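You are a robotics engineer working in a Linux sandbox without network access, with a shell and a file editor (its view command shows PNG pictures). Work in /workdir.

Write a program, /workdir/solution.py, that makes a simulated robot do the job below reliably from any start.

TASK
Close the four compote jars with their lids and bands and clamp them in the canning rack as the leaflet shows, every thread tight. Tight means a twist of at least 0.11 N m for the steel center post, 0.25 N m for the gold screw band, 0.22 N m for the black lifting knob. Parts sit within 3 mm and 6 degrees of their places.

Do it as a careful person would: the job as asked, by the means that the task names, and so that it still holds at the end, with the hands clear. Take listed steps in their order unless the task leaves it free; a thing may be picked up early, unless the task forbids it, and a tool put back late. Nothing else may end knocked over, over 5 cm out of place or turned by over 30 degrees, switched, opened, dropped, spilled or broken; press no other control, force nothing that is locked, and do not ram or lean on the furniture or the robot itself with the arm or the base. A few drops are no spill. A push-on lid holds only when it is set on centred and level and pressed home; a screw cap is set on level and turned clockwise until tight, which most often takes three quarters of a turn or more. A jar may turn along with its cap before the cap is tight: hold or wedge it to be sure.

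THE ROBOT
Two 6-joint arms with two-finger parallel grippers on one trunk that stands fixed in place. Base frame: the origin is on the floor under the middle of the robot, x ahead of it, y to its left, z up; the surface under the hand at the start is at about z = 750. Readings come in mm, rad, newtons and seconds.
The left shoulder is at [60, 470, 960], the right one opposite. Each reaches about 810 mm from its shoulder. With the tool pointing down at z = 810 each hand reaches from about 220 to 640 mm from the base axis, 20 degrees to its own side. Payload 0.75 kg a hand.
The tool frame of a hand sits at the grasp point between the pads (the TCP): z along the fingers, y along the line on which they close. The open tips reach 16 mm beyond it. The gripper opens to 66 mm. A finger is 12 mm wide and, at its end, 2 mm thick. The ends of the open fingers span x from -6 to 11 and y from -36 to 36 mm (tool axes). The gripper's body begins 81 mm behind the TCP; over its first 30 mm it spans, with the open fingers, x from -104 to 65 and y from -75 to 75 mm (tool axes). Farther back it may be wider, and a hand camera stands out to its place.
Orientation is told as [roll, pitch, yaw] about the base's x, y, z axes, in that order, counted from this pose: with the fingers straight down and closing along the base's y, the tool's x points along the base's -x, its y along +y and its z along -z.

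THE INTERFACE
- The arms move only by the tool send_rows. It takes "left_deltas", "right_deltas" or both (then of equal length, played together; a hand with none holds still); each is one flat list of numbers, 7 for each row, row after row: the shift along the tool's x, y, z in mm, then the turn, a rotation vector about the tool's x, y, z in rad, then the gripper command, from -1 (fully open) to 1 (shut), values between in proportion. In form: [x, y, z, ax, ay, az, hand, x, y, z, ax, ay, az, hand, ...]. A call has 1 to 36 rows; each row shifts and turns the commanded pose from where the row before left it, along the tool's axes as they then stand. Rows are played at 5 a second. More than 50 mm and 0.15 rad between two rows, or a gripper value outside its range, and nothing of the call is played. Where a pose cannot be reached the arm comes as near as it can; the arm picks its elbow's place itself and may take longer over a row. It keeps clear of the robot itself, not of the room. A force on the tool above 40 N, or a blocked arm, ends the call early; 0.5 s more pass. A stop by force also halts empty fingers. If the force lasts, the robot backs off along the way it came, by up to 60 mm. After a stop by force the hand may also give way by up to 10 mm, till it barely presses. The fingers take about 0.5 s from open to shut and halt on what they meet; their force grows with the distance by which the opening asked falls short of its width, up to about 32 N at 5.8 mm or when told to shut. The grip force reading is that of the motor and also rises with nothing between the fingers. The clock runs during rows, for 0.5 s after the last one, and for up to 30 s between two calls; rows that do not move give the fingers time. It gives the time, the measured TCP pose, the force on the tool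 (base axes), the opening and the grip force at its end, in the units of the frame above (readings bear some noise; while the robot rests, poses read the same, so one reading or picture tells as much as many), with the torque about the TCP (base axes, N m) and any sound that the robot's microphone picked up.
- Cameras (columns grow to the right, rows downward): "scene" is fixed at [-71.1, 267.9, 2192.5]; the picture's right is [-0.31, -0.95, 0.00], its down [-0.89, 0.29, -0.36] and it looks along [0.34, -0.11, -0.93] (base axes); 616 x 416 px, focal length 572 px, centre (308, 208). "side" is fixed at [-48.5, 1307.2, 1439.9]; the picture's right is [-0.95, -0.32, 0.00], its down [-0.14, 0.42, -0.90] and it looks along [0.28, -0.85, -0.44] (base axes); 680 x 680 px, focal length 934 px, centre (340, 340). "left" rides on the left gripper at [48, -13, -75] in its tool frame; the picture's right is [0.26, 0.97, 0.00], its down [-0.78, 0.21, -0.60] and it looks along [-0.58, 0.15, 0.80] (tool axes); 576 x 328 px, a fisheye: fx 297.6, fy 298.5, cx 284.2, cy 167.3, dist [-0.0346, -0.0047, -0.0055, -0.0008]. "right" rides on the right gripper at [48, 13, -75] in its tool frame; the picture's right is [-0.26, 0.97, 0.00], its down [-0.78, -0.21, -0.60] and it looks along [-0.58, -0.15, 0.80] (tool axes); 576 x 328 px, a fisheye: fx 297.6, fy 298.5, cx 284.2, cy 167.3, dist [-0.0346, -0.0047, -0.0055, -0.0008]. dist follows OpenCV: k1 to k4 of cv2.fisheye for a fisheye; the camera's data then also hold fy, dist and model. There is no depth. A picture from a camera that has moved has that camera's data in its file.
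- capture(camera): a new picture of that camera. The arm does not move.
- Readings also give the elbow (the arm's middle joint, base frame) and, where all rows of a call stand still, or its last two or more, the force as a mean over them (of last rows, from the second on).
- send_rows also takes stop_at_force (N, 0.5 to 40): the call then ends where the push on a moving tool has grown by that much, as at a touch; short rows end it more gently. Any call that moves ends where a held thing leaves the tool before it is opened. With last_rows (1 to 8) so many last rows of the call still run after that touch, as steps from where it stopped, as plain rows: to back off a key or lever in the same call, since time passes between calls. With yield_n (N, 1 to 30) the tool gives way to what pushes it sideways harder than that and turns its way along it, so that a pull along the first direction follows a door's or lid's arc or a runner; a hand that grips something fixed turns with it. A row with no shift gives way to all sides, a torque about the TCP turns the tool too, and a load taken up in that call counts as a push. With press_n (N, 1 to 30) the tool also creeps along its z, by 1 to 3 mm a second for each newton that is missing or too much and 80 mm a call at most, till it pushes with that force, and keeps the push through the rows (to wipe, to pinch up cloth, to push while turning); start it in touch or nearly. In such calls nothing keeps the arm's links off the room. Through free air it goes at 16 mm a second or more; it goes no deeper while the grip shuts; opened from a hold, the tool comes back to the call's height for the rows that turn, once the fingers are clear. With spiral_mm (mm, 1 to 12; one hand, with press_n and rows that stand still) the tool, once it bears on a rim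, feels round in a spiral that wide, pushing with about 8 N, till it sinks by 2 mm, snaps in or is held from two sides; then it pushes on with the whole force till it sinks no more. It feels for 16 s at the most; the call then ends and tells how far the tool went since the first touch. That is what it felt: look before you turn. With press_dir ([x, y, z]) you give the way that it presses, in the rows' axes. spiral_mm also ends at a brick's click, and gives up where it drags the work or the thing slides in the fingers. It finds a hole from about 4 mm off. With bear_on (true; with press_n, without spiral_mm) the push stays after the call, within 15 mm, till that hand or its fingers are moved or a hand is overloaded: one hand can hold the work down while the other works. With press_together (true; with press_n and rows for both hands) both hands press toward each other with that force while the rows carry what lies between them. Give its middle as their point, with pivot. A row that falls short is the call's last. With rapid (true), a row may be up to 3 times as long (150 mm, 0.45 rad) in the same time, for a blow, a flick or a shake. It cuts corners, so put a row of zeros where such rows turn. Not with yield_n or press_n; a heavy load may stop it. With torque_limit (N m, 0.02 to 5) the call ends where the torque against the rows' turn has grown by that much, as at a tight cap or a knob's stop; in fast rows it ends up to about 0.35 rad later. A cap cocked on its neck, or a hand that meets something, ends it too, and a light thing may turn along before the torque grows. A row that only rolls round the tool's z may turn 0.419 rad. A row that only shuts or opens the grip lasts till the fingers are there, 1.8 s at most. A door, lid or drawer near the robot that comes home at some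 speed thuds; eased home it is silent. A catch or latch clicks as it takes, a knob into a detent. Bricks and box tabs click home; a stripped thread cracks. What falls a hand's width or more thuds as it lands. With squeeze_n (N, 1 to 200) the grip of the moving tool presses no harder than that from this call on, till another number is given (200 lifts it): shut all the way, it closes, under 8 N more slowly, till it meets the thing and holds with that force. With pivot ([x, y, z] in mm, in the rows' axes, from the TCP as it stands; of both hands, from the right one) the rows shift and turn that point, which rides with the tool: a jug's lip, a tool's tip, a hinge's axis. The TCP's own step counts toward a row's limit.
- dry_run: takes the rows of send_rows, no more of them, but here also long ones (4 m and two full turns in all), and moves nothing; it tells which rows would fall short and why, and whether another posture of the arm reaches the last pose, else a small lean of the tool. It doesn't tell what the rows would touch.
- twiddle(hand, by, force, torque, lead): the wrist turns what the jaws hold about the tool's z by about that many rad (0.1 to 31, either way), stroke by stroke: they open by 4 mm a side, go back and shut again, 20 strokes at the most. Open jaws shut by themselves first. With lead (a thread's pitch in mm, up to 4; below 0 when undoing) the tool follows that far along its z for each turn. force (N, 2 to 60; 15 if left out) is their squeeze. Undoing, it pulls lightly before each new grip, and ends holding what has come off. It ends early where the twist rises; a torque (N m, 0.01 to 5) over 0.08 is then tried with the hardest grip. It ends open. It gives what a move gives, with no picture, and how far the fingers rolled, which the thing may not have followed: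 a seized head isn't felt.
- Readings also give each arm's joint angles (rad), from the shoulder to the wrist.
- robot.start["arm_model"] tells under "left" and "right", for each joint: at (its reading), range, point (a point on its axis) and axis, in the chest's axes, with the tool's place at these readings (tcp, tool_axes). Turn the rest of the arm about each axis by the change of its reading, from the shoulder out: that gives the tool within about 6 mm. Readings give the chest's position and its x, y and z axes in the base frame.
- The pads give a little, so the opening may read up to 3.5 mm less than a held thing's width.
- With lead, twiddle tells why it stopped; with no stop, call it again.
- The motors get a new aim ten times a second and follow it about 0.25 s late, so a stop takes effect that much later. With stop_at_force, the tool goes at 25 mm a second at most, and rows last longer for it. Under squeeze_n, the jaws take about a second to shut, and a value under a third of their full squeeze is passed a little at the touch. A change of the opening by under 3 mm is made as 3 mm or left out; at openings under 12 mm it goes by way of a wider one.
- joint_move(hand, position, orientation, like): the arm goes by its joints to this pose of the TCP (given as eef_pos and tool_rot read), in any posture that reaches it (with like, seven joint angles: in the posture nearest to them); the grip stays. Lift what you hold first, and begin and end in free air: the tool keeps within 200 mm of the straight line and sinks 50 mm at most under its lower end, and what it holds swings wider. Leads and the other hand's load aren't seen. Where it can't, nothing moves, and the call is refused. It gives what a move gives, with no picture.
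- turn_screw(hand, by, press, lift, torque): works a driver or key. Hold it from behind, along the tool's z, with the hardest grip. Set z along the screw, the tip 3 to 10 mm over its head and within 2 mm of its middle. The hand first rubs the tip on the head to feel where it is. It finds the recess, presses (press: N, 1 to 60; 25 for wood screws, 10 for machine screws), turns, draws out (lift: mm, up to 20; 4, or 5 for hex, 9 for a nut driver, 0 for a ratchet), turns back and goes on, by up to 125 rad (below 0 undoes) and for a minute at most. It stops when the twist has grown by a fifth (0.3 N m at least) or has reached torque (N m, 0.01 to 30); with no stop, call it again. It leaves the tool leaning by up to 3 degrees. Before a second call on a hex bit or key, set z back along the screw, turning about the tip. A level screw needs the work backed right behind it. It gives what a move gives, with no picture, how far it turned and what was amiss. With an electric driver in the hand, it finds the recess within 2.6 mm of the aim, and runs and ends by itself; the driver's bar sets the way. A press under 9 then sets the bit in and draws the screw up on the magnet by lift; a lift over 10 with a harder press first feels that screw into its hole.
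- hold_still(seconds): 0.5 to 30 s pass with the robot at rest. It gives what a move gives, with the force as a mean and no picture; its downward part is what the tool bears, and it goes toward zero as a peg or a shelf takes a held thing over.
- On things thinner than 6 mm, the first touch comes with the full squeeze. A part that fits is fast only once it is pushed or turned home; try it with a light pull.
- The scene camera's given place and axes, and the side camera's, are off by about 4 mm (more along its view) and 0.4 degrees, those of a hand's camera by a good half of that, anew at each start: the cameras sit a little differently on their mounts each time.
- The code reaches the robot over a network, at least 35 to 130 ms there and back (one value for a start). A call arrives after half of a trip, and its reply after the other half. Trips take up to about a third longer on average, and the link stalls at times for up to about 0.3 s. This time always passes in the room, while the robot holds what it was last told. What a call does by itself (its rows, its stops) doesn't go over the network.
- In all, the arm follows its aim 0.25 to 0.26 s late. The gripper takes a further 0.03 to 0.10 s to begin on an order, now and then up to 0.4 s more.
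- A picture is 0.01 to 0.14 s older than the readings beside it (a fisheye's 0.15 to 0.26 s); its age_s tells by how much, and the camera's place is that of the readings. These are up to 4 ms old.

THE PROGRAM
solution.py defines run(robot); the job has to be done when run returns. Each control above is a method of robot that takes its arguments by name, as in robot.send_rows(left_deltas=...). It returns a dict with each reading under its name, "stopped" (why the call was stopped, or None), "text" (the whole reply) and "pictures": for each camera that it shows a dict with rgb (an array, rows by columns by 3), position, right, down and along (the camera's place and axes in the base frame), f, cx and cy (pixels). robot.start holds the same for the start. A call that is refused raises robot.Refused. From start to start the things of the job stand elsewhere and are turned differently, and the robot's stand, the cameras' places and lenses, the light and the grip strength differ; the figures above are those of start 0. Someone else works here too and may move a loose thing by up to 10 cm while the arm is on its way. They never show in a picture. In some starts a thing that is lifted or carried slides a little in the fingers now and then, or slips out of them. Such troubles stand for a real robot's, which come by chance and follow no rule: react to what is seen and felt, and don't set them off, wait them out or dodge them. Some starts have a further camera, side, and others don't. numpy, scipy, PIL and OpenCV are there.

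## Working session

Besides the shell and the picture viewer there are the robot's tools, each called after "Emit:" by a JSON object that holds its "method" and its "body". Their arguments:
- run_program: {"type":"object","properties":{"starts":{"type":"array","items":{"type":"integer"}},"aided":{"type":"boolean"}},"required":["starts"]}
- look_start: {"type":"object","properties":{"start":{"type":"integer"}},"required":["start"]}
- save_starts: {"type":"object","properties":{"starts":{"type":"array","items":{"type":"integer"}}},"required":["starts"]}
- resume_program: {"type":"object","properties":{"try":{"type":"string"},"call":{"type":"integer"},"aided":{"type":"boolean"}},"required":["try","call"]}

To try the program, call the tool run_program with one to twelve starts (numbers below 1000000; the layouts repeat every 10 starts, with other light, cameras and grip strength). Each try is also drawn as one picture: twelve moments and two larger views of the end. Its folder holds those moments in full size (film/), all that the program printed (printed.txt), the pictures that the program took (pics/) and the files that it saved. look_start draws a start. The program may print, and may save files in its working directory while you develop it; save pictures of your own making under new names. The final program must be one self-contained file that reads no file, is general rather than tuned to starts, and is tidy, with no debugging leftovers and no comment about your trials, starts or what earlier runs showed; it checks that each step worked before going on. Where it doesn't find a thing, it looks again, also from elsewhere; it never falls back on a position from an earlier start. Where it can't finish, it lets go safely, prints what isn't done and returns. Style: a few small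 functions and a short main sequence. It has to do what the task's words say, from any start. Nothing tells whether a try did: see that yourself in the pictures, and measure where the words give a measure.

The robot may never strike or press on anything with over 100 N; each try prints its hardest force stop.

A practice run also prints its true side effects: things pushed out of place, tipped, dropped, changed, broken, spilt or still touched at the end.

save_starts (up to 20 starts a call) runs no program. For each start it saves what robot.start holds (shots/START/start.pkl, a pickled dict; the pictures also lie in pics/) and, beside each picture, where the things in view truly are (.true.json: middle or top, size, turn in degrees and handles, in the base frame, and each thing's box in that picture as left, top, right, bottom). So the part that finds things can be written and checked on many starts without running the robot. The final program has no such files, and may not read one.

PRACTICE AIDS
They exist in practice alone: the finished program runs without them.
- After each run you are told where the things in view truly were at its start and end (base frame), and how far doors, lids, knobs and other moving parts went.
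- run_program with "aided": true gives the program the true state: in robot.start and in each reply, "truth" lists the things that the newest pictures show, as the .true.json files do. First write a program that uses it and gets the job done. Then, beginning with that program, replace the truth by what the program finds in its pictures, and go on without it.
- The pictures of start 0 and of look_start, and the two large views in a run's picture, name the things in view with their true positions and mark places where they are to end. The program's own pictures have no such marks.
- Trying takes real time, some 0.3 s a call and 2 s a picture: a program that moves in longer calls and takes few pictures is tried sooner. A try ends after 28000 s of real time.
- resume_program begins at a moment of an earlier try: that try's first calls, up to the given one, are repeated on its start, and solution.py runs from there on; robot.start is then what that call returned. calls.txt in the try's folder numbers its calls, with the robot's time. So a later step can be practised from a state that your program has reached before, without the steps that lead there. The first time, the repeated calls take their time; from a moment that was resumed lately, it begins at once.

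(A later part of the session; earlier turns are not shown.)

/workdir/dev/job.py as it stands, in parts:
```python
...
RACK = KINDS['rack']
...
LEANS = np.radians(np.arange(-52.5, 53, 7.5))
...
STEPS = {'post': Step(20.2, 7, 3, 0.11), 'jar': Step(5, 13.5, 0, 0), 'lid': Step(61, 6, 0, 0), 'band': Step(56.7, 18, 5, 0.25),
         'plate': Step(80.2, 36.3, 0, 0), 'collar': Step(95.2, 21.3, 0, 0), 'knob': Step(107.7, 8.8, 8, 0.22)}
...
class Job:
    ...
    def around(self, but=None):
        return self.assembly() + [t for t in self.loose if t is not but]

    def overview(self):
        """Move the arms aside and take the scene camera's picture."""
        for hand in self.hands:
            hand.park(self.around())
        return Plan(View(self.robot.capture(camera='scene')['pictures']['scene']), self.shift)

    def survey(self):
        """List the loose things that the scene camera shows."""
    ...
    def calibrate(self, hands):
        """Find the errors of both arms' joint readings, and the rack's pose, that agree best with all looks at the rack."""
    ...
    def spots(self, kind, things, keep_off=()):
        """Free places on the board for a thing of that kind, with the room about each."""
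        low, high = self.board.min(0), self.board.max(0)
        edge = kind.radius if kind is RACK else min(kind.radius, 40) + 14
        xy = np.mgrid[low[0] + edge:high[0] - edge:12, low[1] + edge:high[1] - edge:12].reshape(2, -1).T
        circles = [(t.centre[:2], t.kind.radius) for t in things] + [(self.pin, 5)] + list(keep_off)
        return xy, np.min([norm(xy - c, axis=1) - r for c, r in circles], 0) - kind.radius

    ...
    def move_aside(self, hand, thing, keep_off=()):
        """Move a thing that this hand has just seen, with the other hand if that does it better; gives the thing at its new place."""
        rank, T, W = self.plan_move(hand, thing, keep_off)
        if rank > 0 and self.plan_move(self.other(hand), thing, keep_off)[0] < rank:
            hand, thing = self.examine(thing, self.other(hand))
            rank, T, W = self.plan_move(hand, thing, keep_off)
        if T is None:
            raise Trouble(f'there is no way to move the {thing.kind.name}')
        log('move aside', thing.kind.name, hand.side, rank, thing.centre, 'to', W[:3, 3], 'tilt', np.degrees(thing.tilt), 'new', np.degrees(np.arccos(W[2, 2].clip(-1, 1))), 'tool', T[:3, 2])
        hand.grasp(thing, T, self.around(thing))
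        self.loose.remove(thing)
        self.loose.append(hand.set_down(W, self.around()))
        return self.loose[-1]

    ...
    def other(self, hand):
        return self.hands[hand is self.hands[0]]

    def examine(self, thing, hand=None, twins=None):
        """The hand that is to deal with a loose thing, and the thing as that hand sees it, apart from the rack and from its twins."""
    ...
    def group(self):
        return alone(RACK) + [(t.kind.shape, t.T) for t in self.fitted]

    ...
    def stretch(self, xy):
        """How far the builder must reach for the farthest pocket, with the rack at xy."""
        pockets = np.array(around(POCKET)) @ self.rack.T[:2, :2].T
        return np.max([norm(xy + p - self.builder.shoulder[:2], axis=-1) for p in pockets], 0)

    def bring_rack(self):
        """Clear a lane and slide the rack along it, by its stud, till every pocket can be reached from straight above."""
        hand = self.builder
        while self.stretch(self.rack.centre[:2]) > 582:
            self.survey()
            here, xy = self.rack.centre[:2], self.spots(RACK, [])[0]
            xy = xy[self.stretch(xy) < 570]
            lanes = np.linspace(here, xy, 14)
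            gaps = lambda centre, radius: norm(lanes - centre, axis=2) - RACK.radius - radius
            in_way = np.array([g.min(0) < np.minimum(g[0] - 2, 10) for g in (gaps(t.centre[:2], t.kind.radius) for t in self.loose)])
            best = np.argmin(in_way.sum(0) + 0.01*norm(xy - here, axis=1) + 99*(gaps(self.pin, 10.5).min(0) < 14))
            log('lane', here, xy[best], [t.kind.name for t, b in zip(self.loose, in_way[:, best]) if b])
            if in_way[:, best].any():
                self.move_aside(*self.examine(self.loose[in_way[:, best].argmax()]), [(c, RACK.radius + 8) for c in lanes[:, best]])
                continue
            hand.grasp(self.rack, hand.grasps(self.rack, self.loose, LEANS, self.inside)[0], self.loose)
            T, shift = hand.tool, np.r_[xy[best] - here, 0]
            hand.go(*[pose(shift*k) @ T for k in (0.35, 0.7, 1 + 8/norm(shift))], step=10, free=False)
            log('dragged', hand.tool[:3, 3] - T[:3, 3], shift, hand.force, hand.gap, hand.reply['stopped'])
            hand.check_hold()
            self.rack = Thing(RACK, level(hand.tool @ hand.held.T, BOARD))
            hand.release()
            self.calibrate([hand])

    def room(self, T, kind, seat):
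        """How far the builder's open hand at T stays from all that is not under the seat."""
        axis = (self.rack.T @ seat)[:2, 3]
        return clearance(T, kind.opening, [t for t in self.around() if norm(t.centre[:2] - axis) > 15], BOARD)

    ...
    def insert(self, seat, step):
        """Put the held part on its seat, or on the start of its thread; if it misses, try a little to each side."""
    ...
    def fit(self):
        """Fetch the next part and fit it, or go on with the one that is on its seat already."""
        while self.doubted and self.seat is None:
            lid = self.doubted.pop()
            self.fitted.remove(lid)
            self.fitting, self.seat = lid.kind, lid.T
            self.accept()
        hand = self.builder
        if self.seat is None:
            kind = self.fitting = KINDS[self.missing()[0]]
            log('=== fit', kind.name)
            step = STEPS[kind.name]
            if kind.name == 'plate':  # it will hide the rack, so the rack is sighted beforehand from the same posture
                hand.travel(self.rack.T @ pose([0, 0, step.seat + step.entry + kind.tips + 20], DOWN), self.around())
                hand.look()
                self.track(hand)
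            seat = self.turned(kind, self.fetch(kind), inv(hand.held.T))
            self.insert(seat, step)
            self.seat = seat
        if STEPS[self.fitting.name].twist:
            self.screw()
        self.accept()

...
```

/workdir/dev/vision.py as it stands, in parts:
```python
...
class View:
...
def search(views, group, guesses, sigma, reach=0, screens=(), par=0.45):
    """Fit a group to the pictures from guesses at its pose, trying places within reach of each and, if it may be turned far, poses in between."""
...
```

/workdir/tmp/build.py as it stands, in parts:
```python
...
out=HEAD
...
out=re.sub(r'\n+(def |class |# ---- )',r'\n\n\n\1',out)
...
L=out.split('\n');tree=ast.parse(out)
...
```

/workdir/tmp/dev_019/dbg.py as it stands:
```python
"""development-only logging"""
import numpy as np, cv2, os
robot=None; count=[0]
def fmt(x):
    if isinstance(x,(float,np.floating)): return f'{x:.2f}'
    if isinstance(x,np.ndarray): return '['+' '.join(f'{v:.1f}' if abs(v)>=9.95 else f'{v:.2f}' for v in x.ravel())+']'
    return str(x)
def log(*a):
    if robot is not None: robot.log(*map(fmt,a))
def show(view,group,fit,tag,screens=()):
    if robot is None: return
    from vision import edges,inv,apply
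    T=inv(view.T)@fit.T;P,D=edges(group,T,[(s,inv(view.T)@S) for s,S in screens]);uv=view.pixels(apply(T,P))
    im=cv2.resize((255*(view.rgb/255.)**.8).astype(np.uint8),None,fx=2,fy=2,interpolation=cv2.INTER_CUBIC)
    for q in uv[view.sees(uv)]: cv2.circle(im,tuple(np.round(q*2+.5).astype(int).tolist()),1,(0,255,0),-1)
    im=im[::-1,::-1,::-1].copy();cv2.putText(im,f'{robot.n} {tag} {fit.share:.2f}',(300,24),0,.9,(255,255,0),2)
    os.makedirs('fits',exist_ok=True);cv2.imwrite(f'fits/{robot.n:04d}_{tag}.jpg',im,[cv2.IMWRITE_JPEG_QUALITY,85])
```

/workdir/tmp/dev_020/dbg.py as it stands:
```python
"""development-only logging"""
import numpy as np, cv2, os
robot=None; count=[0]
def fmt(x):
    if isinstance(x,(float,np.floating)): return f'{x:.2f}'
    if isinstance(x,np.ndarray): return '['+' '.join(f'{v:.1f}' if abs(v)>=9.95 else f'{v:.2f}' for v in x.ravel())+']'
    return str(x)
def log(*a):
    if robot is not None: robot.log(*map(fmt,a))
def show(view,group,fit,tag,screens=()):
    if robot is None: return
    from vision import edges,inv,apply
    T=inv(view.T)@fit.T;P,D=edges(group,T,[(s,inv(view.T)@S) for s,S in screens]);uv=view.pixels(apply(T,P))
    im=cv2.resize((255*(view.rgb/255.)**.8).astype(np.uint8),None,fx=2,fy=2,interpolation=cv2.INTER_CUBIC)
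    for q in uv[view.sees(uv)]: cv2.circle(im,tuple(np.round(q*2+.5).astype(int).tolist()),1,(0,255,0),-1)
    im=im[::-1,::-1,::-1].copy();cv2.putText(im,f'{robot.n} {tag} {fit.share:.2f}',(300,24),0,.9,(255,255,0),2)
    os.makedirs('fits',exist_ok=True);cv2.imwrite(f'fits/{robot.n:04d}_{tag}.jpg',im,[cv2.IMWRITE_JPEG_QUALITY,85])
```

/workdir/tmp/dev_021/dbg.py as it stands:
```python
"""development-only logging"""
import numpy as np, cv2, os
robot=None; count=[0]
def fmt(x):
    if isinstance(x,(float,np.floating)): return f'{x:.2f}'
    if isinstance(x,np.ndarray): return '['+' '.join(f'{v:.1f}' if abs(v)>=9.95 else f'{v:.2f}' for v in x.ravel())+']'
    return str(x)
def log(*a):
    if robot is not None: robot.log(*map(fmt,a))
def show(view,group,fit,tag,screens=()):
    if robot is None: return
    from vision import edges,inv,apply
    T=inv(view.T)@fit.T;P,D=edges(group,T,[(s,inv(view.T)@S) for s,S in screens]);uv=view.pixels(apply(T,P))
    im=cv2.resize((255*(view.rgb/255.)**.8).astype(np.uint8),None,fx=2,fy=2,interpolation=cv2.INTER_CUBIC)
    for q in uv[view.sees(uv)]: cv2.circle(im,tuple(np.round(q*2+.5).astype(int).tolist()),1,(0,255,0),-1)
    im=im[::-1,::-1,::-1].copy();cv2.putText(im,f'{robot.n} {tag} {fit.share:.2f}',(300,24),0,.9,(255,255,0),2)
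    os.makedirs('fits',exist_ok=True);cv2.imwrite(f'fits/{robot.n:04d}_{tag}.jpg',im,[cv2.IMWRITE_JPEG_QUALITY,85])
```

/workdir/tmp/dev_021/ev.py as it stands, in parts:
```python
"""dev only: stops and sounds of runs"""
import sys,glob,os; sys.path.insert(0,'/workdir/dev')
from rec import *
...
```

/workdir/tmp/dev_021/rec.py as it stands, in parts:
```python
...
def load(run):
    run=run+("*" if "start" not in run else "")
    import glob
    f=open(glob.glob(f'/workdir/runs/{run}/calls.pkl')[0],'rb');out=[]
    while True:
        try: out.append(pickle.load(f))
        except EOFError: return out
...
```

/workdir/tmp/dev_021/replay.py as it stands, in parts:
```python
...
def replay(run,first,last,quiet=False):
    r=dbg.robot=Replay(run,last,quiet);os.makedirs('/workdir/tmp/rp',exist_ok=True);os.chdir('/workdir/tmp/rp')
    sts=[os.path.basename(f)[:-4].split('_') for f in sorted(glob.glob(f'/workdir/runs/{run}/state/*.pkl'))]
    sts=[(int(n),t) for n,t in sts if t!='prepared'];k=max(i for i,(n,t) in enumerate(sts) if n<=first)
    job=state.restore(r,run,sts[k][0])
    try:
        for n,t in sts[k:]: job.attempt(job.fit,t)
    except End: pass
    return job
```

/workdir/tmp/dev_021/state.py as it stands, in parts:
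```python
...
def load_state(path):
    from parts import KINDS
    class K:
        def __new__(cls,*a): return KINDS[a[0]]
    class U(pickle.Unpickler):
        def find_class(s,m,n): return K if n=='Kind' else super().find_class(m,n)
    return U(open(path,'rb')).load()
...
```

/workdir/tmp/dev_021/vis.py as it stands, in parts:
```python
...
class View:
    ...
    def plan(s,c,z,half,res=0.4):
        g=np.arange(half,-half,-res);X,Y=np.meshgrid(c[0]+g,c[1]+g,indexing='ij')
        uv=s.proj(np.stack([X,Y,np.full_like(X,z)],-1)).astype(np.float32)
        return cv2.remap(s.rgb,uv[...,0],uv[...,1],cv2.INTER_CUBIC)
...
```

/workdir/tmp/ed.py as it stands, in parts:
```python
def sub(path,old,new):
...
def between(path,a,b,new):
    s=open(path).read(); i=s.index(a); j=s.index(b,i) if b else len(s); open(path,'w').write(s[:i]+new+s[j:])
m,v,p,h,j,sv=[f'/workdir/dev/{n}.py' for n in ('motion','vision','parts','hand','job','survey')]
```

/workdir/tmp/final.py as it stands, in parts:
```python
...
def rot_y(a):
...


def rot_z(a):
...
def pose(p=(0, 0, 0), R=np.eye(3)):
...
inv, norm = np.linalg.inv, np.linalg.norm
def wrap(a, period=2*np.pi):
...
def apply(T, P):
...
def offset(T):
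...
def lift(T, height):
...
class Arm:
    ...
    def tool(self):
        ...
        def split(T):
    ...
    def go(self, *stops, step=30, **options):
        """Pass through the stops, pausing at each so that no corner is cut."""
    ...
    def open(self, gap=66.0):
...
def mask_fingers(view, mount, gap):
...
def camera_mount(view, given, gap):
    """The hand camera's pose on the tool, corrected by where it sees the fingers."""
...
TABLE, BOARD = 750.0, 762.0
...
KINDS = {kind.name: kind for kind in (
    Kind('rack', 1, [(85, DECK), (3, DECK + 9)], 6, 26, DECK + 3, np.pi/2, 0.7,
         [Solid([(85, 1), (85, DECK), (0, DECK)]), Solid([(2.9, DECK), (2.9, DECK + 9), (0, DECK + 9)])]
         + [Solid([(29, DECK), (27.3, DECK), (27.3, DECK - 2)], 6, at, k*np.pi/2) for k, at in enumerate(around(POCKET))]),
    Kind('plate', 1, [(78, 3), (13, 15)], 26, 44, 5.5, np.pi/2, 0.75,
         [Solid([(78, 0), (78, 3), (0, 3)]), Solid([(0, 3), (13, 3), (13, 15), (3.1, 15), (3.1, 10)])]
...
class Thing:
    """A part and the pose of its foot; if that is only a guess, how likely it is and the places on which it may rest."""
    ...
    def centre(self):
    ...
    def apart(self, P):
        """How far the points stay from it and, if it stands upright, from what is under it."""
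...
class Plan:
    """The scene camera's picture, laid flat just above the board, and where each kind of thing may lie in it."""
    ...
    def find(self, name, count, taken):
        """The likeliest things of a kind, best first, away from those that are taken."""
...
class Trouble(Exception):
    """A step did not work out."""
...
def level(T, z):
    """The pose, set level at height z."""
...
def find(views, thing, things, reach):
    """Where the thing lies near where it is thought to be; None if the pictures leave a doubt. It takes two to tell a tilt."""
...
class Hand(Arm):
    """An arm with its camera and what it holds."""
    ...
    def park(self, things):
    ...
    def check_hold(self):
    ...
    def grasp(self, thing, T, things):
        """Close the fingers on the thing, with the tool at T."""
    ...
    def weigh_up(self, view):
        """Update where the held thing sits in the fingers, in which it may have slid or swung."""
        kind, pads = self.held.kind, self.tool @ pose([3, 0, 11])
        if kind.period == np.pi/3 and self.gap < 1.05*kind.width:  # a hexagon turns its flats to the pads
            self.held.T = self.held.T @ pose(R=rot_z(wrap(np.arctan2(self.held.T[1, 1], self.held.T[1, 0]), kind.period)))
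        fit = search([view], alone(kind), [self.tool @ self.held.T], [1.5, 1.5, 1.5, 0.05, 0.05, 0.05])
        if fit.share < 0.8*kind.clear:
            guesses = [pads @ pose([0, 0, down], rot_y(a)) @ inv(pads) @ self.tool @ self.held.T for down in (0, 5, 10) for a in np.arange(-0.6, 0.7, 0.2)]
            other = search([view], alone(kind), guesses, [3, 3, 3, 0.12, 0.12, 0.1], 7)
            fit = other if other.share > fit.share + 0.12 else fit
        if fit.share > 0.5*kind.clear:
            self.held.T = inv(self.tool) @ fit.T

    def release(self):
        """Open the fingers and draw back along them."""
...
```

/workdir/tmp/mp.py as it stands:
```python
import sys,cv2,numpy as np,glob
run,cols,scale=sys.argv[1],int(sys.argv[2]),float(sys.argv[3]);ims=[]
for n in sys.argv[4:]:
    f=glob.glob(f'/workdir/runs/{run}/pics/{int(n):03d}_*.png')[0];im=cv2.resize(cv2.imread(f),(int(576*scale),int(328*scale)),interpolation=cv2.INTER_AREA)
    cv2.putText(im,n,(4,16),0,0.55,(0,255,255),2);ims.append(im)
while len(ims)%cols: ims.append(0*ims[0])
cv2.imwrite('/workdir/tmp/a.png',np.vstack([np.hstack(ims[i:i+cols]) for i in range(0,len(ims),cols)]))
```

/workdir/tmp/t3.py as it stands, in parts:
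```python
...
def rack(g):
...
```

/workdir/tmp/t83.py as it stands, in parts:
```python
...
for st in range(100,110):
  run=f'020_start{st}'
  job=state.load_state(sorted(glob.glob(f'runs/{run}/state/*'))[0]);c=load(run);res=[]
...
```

View /workdir/tmp/a.png

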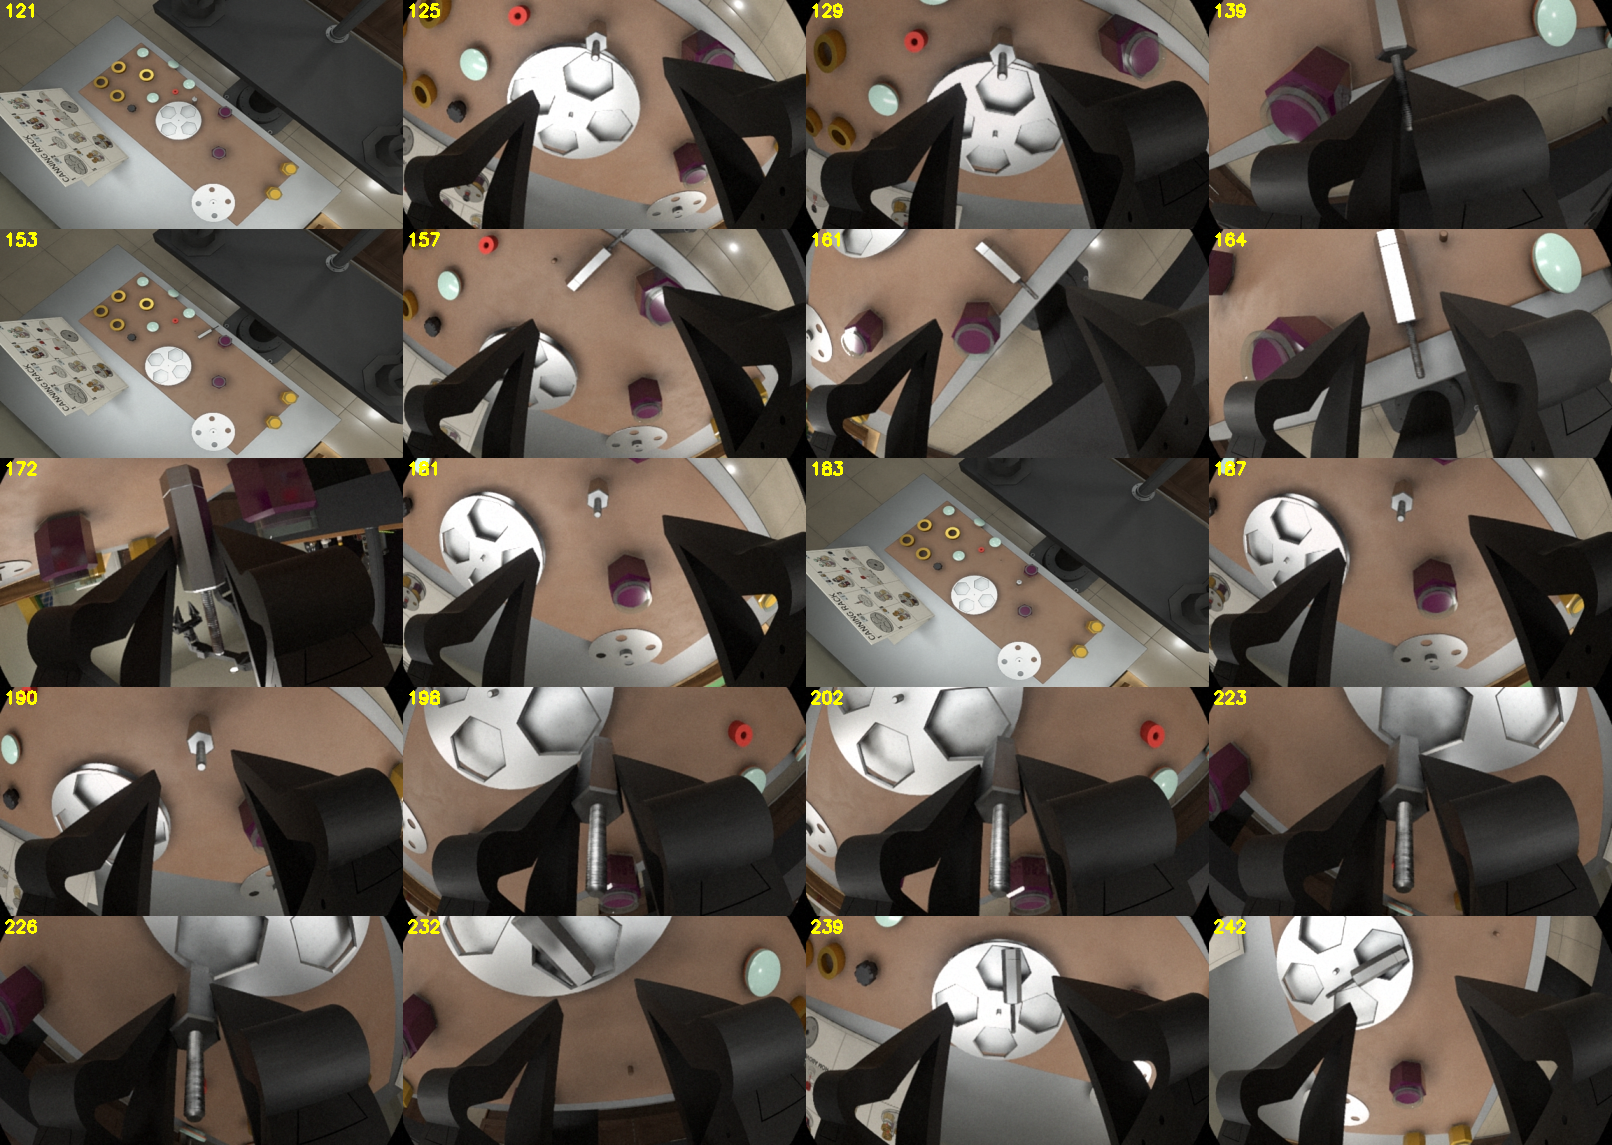

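```bash
cd /workdir; export OMP_NUM_THREADS=1; python3 - <<'E'
import re,glob,collections,numpy as np
R=collections.defaultdict(list)
for f in sorted(glob.glob('runs/020_start*/log.txt')+glob.glob('runs/017_start*/log.txt')):
    kind=None;L=open(f).read().split('\n')
    for i,l in enumerate(L):
        m=re.search(r'=== fit (\w+)',l)
        if m: kind=m[1]
        m=re.search(r'\]   rack \[.*?\] ([\d.]+) (\d+)',l)
        if m and '  held' in L[i-1]: R[kind].append((float(m[1]),int(m[2]),f[5:17],l[:6]))
for k,v in R.items(): print(k,len(v),'median',np.median([x[0] for x in v]),'fails',sum(not(x[0]>0.4 and x[1]>30) for x in v),sorted(v)[:4],sorted(v,key=lambda x:x[1])[:2])
E
cat > tmp/t84.py <<'E'
import sys,glob,time; sys.path.insert(0,'/workdir/dev')
from job import *; import state; from rec import load
import dbg
np.set_printoptions(precision=0,suppress=True,linewidth=200)
for st in sys.argv[1:]:
  run=f'020_start{st}';c=load(run);out=[]
  for f in sorted(glob.glob(f'runs/{run}/state/*')):
    if 'prepared' in f: continue
    n=int(f.split('/')[-1][:4]);job=state.load_state(f)
    pic=next(o['pictures']['scene'] for nm,k,o,e in c[n:] if nm=='capture' and k['camera']=='scene')
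    view=View(pic);plan=Plan(view,job.shift)
    a=plan.find('rack',1,[])[0]
    view.T=pose([*job.shift,0])@view.T
    t=time.time();was=pose([60,-40,0])@job.rack.T
    fit=search([view],job.group(),[was@pose(R=rot_z(x)) for x in (-0.5,-0.25,0,0.25,0.5)],[5,5,1,0.004,0.004,0.1],140)
    out.append(f'{f.split("_")[-1][:2]} {norm((a.centre-job.rack.centre)[:2]):.0f}/{a.score:.2f} {norm((fit.T-job.rack.T)[:2,3]):.0f}/{fit.share:.2f} s{job.stretch(job.rack.centre[:2]):.0f}')
  print(st,' | '.join(out),f'{time.time()-t:.1f}s')
E
python3 tmp/t84.py 100 101 102 103 104 & python3 tmp/t84.py 105 106 107 108 109; wait
```

```text
post 52 median 0.99 fails 9 [(0.16, 27, '017_start48/', '[173] '), (0.28, 52, '017_start48/', '[256] '), (0.28, 53, '017_start48/', '[277] '), (0.29, 54, '017_start48/', '[198] ')] [(0.16, 27, '017_start48/', '[173] '), (0.28, 52, '017_start48/', '[256] ')]
jar 165 median 0.63 fails 0 [(0.44, 184, '020_start105', '[305] '), (0.51, 198, '020_start100', '[319] '), (0.52, 171, '020_start104', '[440] '), (0.52, 204, '020_start105', '[300] ')] [(0.62, 126, '020_start104', '[245] '), (0.8, 127, '020_start107', '[274] ')]
lid 177 median 0.64 fails 0 [(0.45, 120, '020_start105', '[371] '), (0.46, 143, '020_start104', '[636] '), (0.51, 183, '020_start109', '[732] '), (0.51, 264, '020_start103', '[749] ')] [(0.45, 120, '020_start105', '[371] '), (0.58, 131, '020_start101', '[310] ')]
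band 147 median 0.66 fails 0 [(0.5, 134, '020_start104', '[663] '), (0.52, 134, '017_start49/', '[656] '), (0.53, 143, '017_start82/', '[603] '), (0.55, 131, '020_start107', '[719] ')] [(0.55, 131, '020_start107', '[719] '), (0.52, 134, '017_start49/', '[656] ')]
plate 37 median 0.0 fails 37 [(0.0, 0, '017_start44/', '[1040]'), (0.0, 0, '017_start44/', '[1042]'), (0.0, 0, '017_start49/', '[1006]'), (0.0, 0, '017_start49/', '[994] ')] [(0.0, 0, '017_start44/', '[1040]'), (0.0, 0, '017_start44/', '[1042]')]
collar 35 median 0.74 fails 0 [(0.64, 78, '017_start79/', '[1074]'), (0.65, 89, '017_start77/', '[1003]'), (0.65, 91, '020_start105', '[1158]'), (0.66, 85, '017_start79/', '[1072]')] [(0.69, 66, '020_start107', '[1085]'), (0.68, 73, '017_start44/', '[1097]')]
knob 35 median 0.77 fails 0 [(0.62, 75, '020_start103', '[1508]'), (0.62, 75, '020_start103', '[1510]'), (0.63, 76, '020_start108', '[1277]'), (0.65, 79, '017_start80/', '[1570]')] [(0.73, 73, '020_start101', '[1302]'), (0.73, 74, '020_start108', '[1280]')]
100 po 0/0.68 1/0.62 s577 | ja 2/0.67 1/0.62 s570 | ja 2/0.61 1/0.60 s570 | ja 2/0.55 2/0.60 s570 | ja 1/0.46 1/0.60 s570 | li 1/0.36 3/0.62 s570 | li 1/0.37 2/0.66 s570 | li 1/0.42 1/0.67 s569 | li 1/0.46 2/0.67 s570 | ba 1/0.48 2/0.67 s570 | ba 3/0.46 2/0.66 s569 | ba 2/0.46 1/0.65 s569 | ba 2/0.45 1/0.64 s569 | pl 3/0.42 2/0.61 s570 | co 27/0.63 1/0.50 s569 | kn 28/0.61 1/0.49 s568 1.3s
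101 po 0/0.69 0/0.68 s575 | ja 1/0.68 1/0.66 s566 | ja 1/0.56 1/0.66 s566 | ja 2/0.47 1/0.68 s567 | ja 1/0.41 1/0.65 s566 | li 2/0.35 1/0.63 s566 | li 1/0.37 1/0.69 s567 | li 1/0.39 1/0.69 s566 | li 1/0.43 1/0.71 s566 | ba 2/0.48 1/0.69 s567 | ba 2/0.46 1/0.69 s567 | ba 1/0.43 1/0.65 s566 | ba 0/0.38 0/0.63 s565 | pl 0/0.38 1/0.62 s565 | co 29/0.49 1/0.51 s564 | kn 29/0.48 1/0.51 s565 1.2s
102 po 1/0.68 1/0.63 s562 | ja 0/0.68 0/0.61 s557 | ja 1/0.63 1/0.72 s557 | ja 2/0.52 1/0.58 s557 | ja 2/0.44 1/0.65 s556 | li 2/0.35 1/0.68 s557 | li 2/0.40 0/0.65 s557 | li 2/0.46 0/0.64 s557 | li 1/0.52 1/0.65 s557 | ba 0/0.58 1/0.63 s557 | ba 0/0.57 0/0.67 s557 | ba 1/0.52 0/0.70 s556 | ba 1/0.48 0/0.67 s556 | pl 1/0.42 0/0.66 s554 | co 12/0.54 1/0.66 s554 | kn 13/0.53 1/0.71 s555 1.2s
103 po 0/0.69 1/0.65 s569 | ja 1/0.68 1/0.64 s565 | ja 1/0.60 1/0.68 s565 | ja 2/0.52 0/0.67 s566 | ja 1/0.44 1/0.71 s565 | li 1/0.35 2/0.70 s565 | li 1/0.40 1/0.66 s566 | li 1/0.46 1/0.63 s566 | li 1/0.50 2/0.64 s565 | ba 2/0.55 1/0.62 s566 | ba 1/0.52 1/0.64 s566 | ba 1/0.48 1/0.65 s566 | ba 2/0.45 1/0.66 s564 | pl 1/0.40 1/0.65 s564 | co 18/0.53 0/0.70 s564 | kn 17/0.53 1/0.69 s564 1.2s
104 po 1/0.68 1/0.68 s566 | ja 1/0.67 1/0.61 s560 | ja 2/0.57 1/0.56 s560 | ja 2/0.49 1/0.60 s560 | ja 1/0.40 2/0.59 s561 | li 1/0.30 2/0.60 s561 | li 1/0.36 2/0.63 s561 | li 1/0.42 2/0.62 s561 | li 1/0.47 2/0.64 s561 | ba 1/0.49 1/0.67 s560 | ba 2/0.43 1/0.66 s560 | ba 2/0.38 2/0.65 s560 | ba 3/0.33 2/0.64 s560 | pl 2/0.30 2/0.63 s559 | co 23/0.55 1/0.64 s559 | kn 25/0.54 2/0.66 s560 1.2s
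105 po 0/0.67 1/0.61 s569 | ja 0/0.67 1/0.65 s562 | ja 2/0.60 1/0.55 s563 | ja 2/0.49 1/0.53 s563 | ja 2/0.42 1/0.52 s563 | li 3/0.31 1/0.55 s563 | li 2/0.36 1/0.63 s563 | li 2/0.38 1/0.64 s563 | li 2/0.42 1/0.66 s563 | ba 3/0.45 1/0.64 s563 | ba 2/0.42 1/0.63 s563 | ba 2/0.41 1/0.61 s563 | ba 2/0.40 1/0.58 s563 | pl 2/0.40 2/0.56 s563 | co 32/0.66 1/0.55 s562 | kn 31/0.64 1/0.51 s563 1.2s
106 po 1/0.66 1/0.67 s570 | ja 1/0.66 1/0.65 s570 | ja 0/0.56 0/0.63 s571 | ja 1/0.50 1/0.62 s570 | ja 1/0.40 1/0.64 s570 | li 0/0.31 1/0.61 s570 | li 0/0.36 0/0.61 s570 | li 0/0.42 0/0.61 s570 | li 1/0.45 1/0.63 s570 | ba 1/0.52 1/0.62 s570 | ba 0/0.48 1/0.63 s570 | ba 1/0.43 1/0.62 s569 | ba 1/0.39 1/0.63 s568 | pl 1/0.34 1/0.64 s569 | co 21/0.54 1/0.61 s569 | kn 20/0.52 1/0.65 s568 1.2s
107 po 0/0.68 1/0.71 s564 | ja 1/0.69 1/0.69 s553 | ja 0/0.60 1/0.72 s553 | ja 1/0.50 1/0.73 s553 | ja 1/0.41 1/0.68 s553 | li 2/0.34 1/0.69 s554 | li 1/0.38 1/0.70 s553 | li 2/0.44 1/0.70 s554 | li 2/0.49 1/0.71 s554 | ba 2/0.54 1/0.71 s553 | ba 1/0.52 1/0.68 s553 | ba 3/0.46 2/0.68 s553 | ba 3/0.43 1/0.68 s551 | pl 3/0.38 2/0.66 s551 | co 24/0.51 2/0.64 s551 | kn 25/0.50 2/0.67 s551 1.2s
108 po 0/0.67 2/0.47 s562 | ja 1/0.67 0/0.44 s557 | ja 1/0.60 2/0.52 s555 | ja 2/0.52 2/0.54 s556 | ja 2/0.51 1/0.53 s557 | li 1/0.43 1/0.56 s556 | li 1/0.49 1/0.54 s556 | li 2/0.55 2/0.52 s556 | li 2/0.56 1/0.53 s557 | ba 1/0.62 0/0.51 s557 | ba 1/0.59 2/0.51 s556 | ba 1/0.59 2/0.53 s557 | ba 1/0.59 1/0.53 s557 | pl 0/0.58 0/0.52 s557 | co 13/0.50 1/0.48 s556 | kn 12/0.49 1/0.49 s557 1.2s
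109 po 1/0.68 0/0.67 s562 | ja 1/0.69 1/0.61 s558 | ja 2/0.64 1/0.64 s557 | ja 1/0.54 1/0.63 s558 | ja 1/0.44 1/0.65 s558 | li 1/0.36 1/0.62 s559 | li 1/0.40 0/0.64 s558 | li 1/0.43 0/0.65 s558 | li 1/0.49 0/0.65 s558 | ba 0/0.53 0/0.66 s559 | ba 1/0.50 0/0.64 s559 | ba 1/0.48 0/0.64 s560 | ba 0/0.43 0/0.63 s559 | pl 2/0.41 1/0.61 s559 | co 16/0.58 0/0.65 s558 | kn 16/0.57 1/0.66 s557 1.1s
```

```bash
cd /workdir; export OMP_NUM_THREADS=1; cat > tmp/t85.py <<'E'
import sys,glob,time; sys.path.insert(0,'/workdir/dev')
from job import *; import state; from rec import load
rng=np.random.default_rng(1)
for st in sys.argv[1:]:
  run=f'020_start{st}';c=load(run);out=[]
  for f in sorted(glob.glob(f'runs/{run}/state/*')):
    if 'prepared' in f: continue
    n=int(f.split('/')[-1][:4]);job=state.load_state(f)
    pic=next(o['pictures']['scene'] for nm,k,o,e in c[n:] if nm=='capture' and k['camera']=='scene')
    view=View(pic);true=pose([*-job.shift,0])@job.rack.T
    for was in (true,pose([*rng.uniform(-100,100,2),0])@true@pose(R=rot_z(rng.uniform(-0.6,0.6)))):
        t=time.time()
        fit=search([view],job.group(),[was@pose(R=rot_z(x)) for x in np.arange(-0.6,0.7,0.15)],[5,5,1,0.004,0.004,0.1],140)
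        d=offset(inv(true)@fit.T);out.append((norm(d[:2]),abs(np.degrees(wrap(d[5],np.pi/2))),fit.share,f.split('/')[-1][:8],was is true))
  print(st,'worst xy',[(round(o[0],1),*o[3:]) for o in sorted(out)[-2:]],'yaw',[(round(o[1],1),*o[3:]) for o in sorted(out,key=lambda o:o[1])[-3:]],'share',round(min(o[2] for o in out),2),f'{time.time()-t:.1f}s')
E
python3 tmp/t85.py 100 101 102 103 104 | sed 's/np.float64//g' & python3 tmp/t85.py 105 106 107 108 109| sed 's/np.float64//g'; wait
```

```text
100 worst xy [((2.6), '0337_lid', False), ((2.6), '0337_lid', True)] yaw [((1.1), '1093_col', False), ((1.2), '1126_kno', False), ((1.2), '1126_kno', True)] share 0.5 1.2s
101 worst xy [((1.4), '0230_jar', True), ((1.4), '0230_jar', False)] yaw [((1.5), '1008_col', False), ((1.6), '1091_kno', True), ((1.7), '1091_kno', False)] share 0.51 1.3s
102 worst xy [((1.1), '0218_jar', False), ((1.5), '0094_pos', True)] yaw [((0.8), '0094_pos', True), ((1.3), '0178_jar', False), ((1.6), '0094_pos', False)] share 0.59 1.1s
103 worst xy [((1.9), '0305_lid', True), ((1.9), '0305_lid', False)] yaw [((1.1), '0115_jar', True), ((1.4), '0152_jar', True), ((1.4), '0152_jar', False)] share 0.62 1.3s
104 worst xy [((2.3), '0392_jar', False), ((2.3), '0392_jar', True)] yaw [((0.8), '0328_jar', False), ((1.6), '0259_jar', True), ((1.7), '0259_jar', False)] share 0.56 1.3s
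105 worst xy [((1.9), '1098_pla', True), ((2.0), '1098_pla', False)] yaw [((0.8), '1136_col', True), ((1.0), '0162_jar', False), ((1.1), '0162_jar', True)] share 0.51 1.3s
106 worst xy [((1.2), '1133_pla', True), ((1.2), '1133_pla', False)] yaw [((1.0), '1176_col', True), ((1.1), '0197_jar', True), ((1.2), '0197_jar', False)] share 0.61 1.3s
107 worst xy [((1.9), '0967_pla', False), ((1.9), '0967_pla', True)] yaw [((0.8), '0883_ban', True), ((0.9), '0290_jar', False), ((0.9), '0883_ban', False)] share 0.66 1.1s
108 worst xy [((2.4), '0203_jar', True), ((2.4), '0203_jar', False)] yaw [((2.1), '1234_kno', False), ((3.4), '0170_jar', False), ((4.0), '0075_pos', False)] share 0.43 1.2s
109 worst xy [((0.8), '0464_lid', True), ((0.8), '0464_lid', False)] yaw [((0.7), '1347_kno', False), ((0.8), '0118_pos', True), ((0.8), '0194_jar', False)] share 0.61 1.3s
```

```bash
cd /workdir; python3 tmp/mp.py 021_start112 4 0.7 669 683 689 692 695 700 704 707 ; cat runs/021_start114/printed.txt; grep -v -E 'send_rows$|capture$|hold_still$|joint_move$' runs/021_start114/calls.txt | head; ls runs/021_start114/film
```

```text
The jars are closed and clamped in the rack.
00_0s.png
01_77s.png
02_150s.png
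03_237s.png
04_446s.png
05_656s.png
06_848s.png
07_1055s.png
08_1397s.png
09_1623s.png
10_1808s.png
11_2074s.png
```

View /workdir/tmp/a.png

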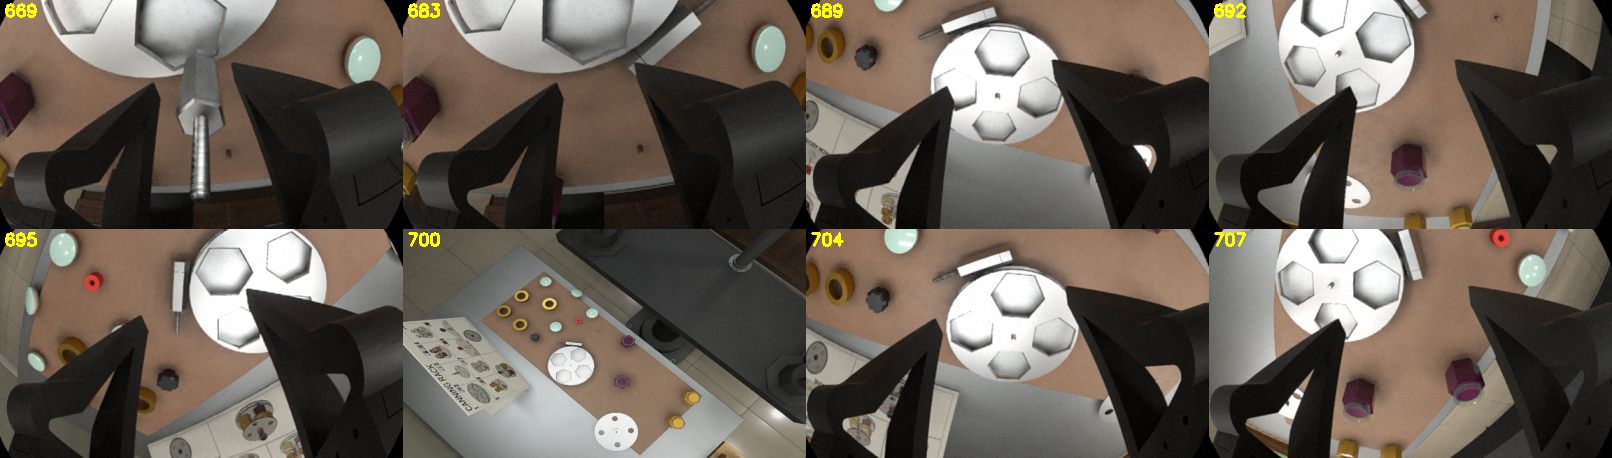

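```bash
cd /workdir; python3 - <<'E'
import glob,os
L=[l.split() for l in open('runs/021_start114/calls.txt')]
pics=sorted((int(os.path.basename(f).split('_')[0]),os.path.basename(f)[:-4]) for f in glob.glob('runs/021_start114/pics/*.png') if not os.path.basename(f).startswith('000'))
k=0;s=''
for l in L:
    c={'send_rows':'.','hold_still':'','joint_move':'J','capture':'C'}[l[3]]
    if c=='C':
        n=pics[k][1];k+=1
        c=f'\n[{l[0]} {n}]' if 'scene' in n else f'<{n[:-4].split("_")[0]}{n.split("_")[1][0]}>'
    s+=c
print(s)
E
```

```text
J.J.
[5 007_scene]J..<013l>.<017l>.<021l>.<025l>..J..<035r>.<039r>.<043r>.<047r>..
[38 051_scene]
[39 052_scene]J.<057r>.<060r>........<073r>......
[63 081_scene]J..<087r>...........<102r>.<106r>.<109r>.<113r>.
[92 115_scene]J.<119r>.<123r>........<134r>.<138r>.......<148r>....<155r>...............<173r>.......<183r>....J.........<201r>.
[171 203_scene]J.<207l>.<210l>......<219l>.......J..<232r>.<235r>.........<247r>.<250r>..................<271r>..
[238 275_scene]J.<279l>.<282l>...........<296l>..J.....J..<310r>.<313r>......<322r>.<325r>..........<337r>.
[299 339_scene]J.<343l>.<346l>............<361l>.......J..<373r>.<377r>.........<388r>.<391r>............<406r>.
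[365 408_scene]J.<412l>.<415l>.<418l>....<424l>.......J..<437r>.<440r>............<455r>.<458r>........<468r>.
[425 470_scene]J.<474r>.<477r>.......<486r>.<489r>...........<503r>.
[459 505_scene]J.<509r>.<512r>.............<527r>.<530r>.......<540r>..
[496 543_scene]J.<547r>.<550r>.<553r>......<561r>......<570r>.<573r>.........<584r>.<587r>......<595r>.
[549 597_scene]J.<601r>.<604r>.<607r>.........<618r>......<627r>.<630r>..........<642r>.<645r>..............<661r>.
[614 664_scene]J.<668r>.<671r>.....<678r>.<681r>...............<698r>........<709r>..........<721r>.......<730r>.....J......<744r>.
[695 746_scene]J.<750r>.<753r>.....<760r>.<763r>..........<775r>..........<787r>.......<797r>.......<806r>.......J.......<823r>..
[774 826_scene]J.<830r>.<833r>.....<840r>.<843r>..........<855r>.......<864r>.........<876r>......J......<891r>.
[840 893_scene]J.<897r>.<900r>.............<915r>.<918r>..............<934r>.............<950r>.........<961r>........<971r>...J.........<986r>.<989r>.
[937 991_scene]J.<995l>.<998l>.<1001l>.....<1008l>......<1016l>..J..<1023r>.<1026r>........<1037r>......<1045r>.<1048r>.....<1055r>.<1058r>........................<1084r>.
[1031 1086_scene]J.<1090r>.<1093r>.<1096r>..........<1108r>......<1116r>.<1119r>..........<1131r>.<1134r>.....................<1158r>.
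[1104 1160_scene]J.<1164r>.<1167r>.........<1178r>.<1181r>..........<1193r>....<1199r>............<1214r>..........<1226r>.......<1235r>........<1245r>........<1255r>.......<1265r>.......<1274r>....J..................<1299r>....
```

```bash
cd /workdir; python3 tmp/mp.py 021_start114 3 0.9 275 279 282 296 310 313; sed -n 256,272p runs/021_start114/calls.txt; for n in 219 296 361; do python3 -c "
import json;d=json.load(open('runs/021_start114/pics/${n}_left.json'));print(d['position'],d['along'])"; done
```

```text
256 476.1 s send_rows
257 477.2 s hold_still
258 477.3 s capture
259 480.3 s send_rows
260 481.6 s send_rows
261 482.4 s joint_move
262 483.2 s send_rows
263 484.5 s send_rows
264 486.1 s send_rows
265 493.9 s send_rows
266 495.2 s send_rows
267 496.0 s joint_move
268 503.8 s send_rows
269 504.8 s send_rows
270 505.9 s hold_still
271 506.0 s capture
272 508.6 s send_rows
[334.8, 3.1, 898.9] [0.5581, -0.2475, -0.792]
[355.2, 27.7, 910.4] [0.3702, -0.5273, -0.7648]
[329.6, -2.8, 896.1] [0.5951, -0.1371, -0.7919]
```

View /workdir/tmp/a.png

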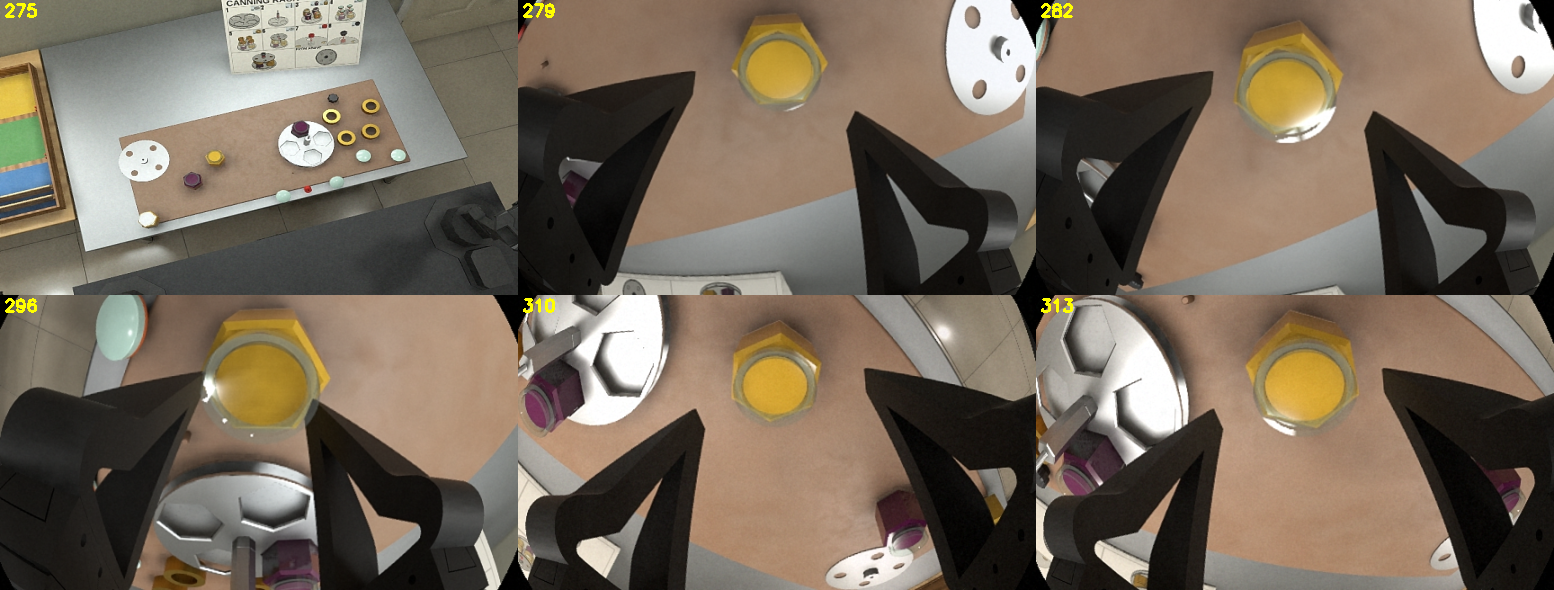

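```bash
cd /workdir; export OMP_NUM_THREADS=1; python3 - <<'E'
import sys; sys.path.insert(0,'tmp')
from ed import *
sub(h,'''            guesses = [pads @ pose([0, 0, down], rot_y(a)) @ inv(pads) @ self.tool @ self.held.T for down in (0, 5, 10) for a in np.arange(-0.6, 0.7, 0.2)]
''','''            guesses = [lift(pads @ pose(R=rot_y(a)) @ inv(pads) @ self.tool @ self.held.T, -down)
                       for down in np.arange(0, kind.height - kind.tips + 3, 5) for a in np.arange(-0.6, 0.7, 0.2)]
''')
sub(j,'''        """Move the arms aside and take the scene camera's picture."""
        for hand in self.hands:
            hand.park(self.around())
        return Plan(View(self.robot.capture(camera='scene')['pictures']['scene']), self.shift)
''','''        """Move the arms aside, take the scene camera's picture and see whether the rack has been pushed away."""
        for hand in self.hands:
            hand.park(self.around())
        view = View(self.robot.capture(camera='scene')['pictures']['scene'])
        if self.rack:
            was = pose([*-self.shift, 0]) @ self.rack.T
            fit = search([view], self.group(), [was @ pose(R=rot_z(a)) for a in np.arange(-0.6, 0.7, 0.15)], [5, 5, 1, 0.004, 0.004, 0.1], 140)
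            log('  rack from above', offset(inv(was) @ fit.T)*[1, 1, 1, 57, 57, 57], fit.share)
            if fit.share > 0.35 and norm(offset(inv(was) @ fit.T)*[1, 1, 0, 0, 0, 50]) > 8:
                self.rack.T = level(pose([*self.shift, 0]) @ fit.T, BOARD)
        return Plan(view, self.shift)
''')
between(j,'    def bring_rack(self):','    def room(self','''    def drag_rack(self, goal):
        """Slide the rack to a place, by its stud or by the post that is on it."""
        hand, things = self.builder, self.around()
        handle = things.pop(bool(self.fitted))
        self.other(hand).park(self.around())
        grasps = hand.grasps(handle, things, LEANS, self.inside)
        if not grasps:
            raise Trouble('there is no way to take hold of the rack')
        hand.grasp(handle, grasps[0], things)
        hand.held = Thing(RACK, hand.held.T @ inv(handle.T) @ self.rack.T)
        T, shift = hand.tool, np.r_[goal - self.rack.centre[:2], 0]
        hand.go(*[pose(shift*k) @ T for k in (0.35, 0.7, 1 + 8/norm(shift))], step=10, free=False)
        log('dragged', hand.tool[:3, 3] - T[:3, 3], shift, hand.force, hand.gap, hand.reply['stopped'])
        hand.check_hold()
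        self.rack = Thing(RACK, level(hand.tool @ hand.held.T, BOARD))
        hand.release()
        if not self.fitted:
            self.calibrate([hand])

    def bring_rack(self, reach=582):
        """Clear a lane and slide the rack along it, till every pocket can be reached from straight above."""
        for _ in range(12):
            if self.stretch(self.rack.centre[:2]) < reach:
                return
            self.survey()
            here, xy = self.rack.centre[:2], self.spots(RACK, [])[0]
            xy = xy[self.stretch(xy) < 570]
            lanes = np.linspace(here, xy, 14)
            gaps = lambda centre, radius: norm(lanes - centre, axis=2) - RACK.radius - radius
            in_way = np.array([g.min(0) < np.minimum(g[0] - 2, 10) for g in (gaps(t.centre[:2], t.kind.radius) for t in self.loose)])
            best = np.argmin(in_way.sum(0) + 0.01*norm(xy - here, axis=1) + 99*(gaps(self.pin, 10.5).min(0) < 14))
            log('lane', here, xy[best], [t.kind.name for t, b in zip(self.loose, in_way[:, best]) if b])
            if in_way[:, best].any():
                self.move_aside(*self.examine(self.loose[in_way[:, best].argmax()]), [(c, RACK.radius + 8) for c in lanes[:, best]])
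            else:
                self.drag_rack(xy[best])
        raise Trouble('the rack could not be brought within reach')

''')
sub(j,'''        if T is None:
            raise Trouble(f'there is no way to move the {thing.kind.name}')
''','''        if T is None:
            if not self.fitted and self.rack.apart(thing.points) < 20:
                xy, room = self.spots(RACK, self.loose, [(p[:2], 28) for p in thing.points])
                self.drag_rack(xy[np.argmin(norm(xy - self.rack.centre[:2], axis=1) - 20*np.minimum(room, 0))])
            raise Trouble(f'there is no way to move the {thing.kind.name}')
''')
sub(j,'''            step = STEPS[kind.name]
            if kind.name == 'plate':''','''            step = STEPS[kind.name]
            self.bring_rack(600)
            if kind.name == 'plate':''')
E
cat > tmp/t86.py <<'E'
import sys,json; sys.path.insert(0,'/workdir/dev')
from job import *; import hand as H
def pic(n):
    f=f'/workdir/runs/021_start114/pics/{n}';d=json.load(open(f+'.json'));d['rgb']=cv2.imread(f+'.png')[...,::-1].copy();return View(d)
given=pose([48,-13,-75],Rotation.from_matrix(np.array([[0.26,0.97,0],[-0.78,0.21,-0.60],[-0.58,0.15,0.80]]).T).as_matrix())
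mount=camera_mount(pic('000_left'),given,65.9)
H.log=lambda *a:print(*[np.round(x,2) if isinstance(x,(np.ndarray,float)) else x for x in a]);H.show=lambda *a:0
class Fake: pass
for n,gap in (('219_left',50),('296_left',41.5),('361_left',50)):
    v=pic(n);h=Fake();h.tool=v.T@inv(given);v.T=h.tool@mount;h.gap=gap;mask_fingers(v,mount,gap)
    p=apply(h.tool,[3,0,12]);W=pose(p-[0,0,33],rot_z(np.arctan2(h.tool[1,1],h.tool[0,1])))
    h.held=Thing(KINDS['jar'],inv(h.tool)@W);print(n,h.tool[:3,2].round(2));Hand.weigh_up(h,v)
E
python3 tmp/t86.py
```

```text
219_left [ 0.   -0.04 -1.  ]
  held [-0.57 -3.96  0.45 -2.77  1.04  0.14] 0.63 102 at [-0.19  0.39 44.64] gap 50
296_left [ 0.03 -0.05 -1.  ]
  slid? 0.19 0.67 [  4.88  -0.11 -27.01  -4.15  -5.14 -11.9 ]
  held [  4.88  -0.11 -27.01  -4.15  -5.14 -11.9 ] 0.67 121 at [ 6.48  4.57 71.94] gap 41.5
361_left [ 0.01 -0.03 -1.  ]
  held [-0.54 -3.06  0.44 -0.7   1.26  0.52] 0.73 116 at [ 0.64  0.1  44.62] gap 50
```

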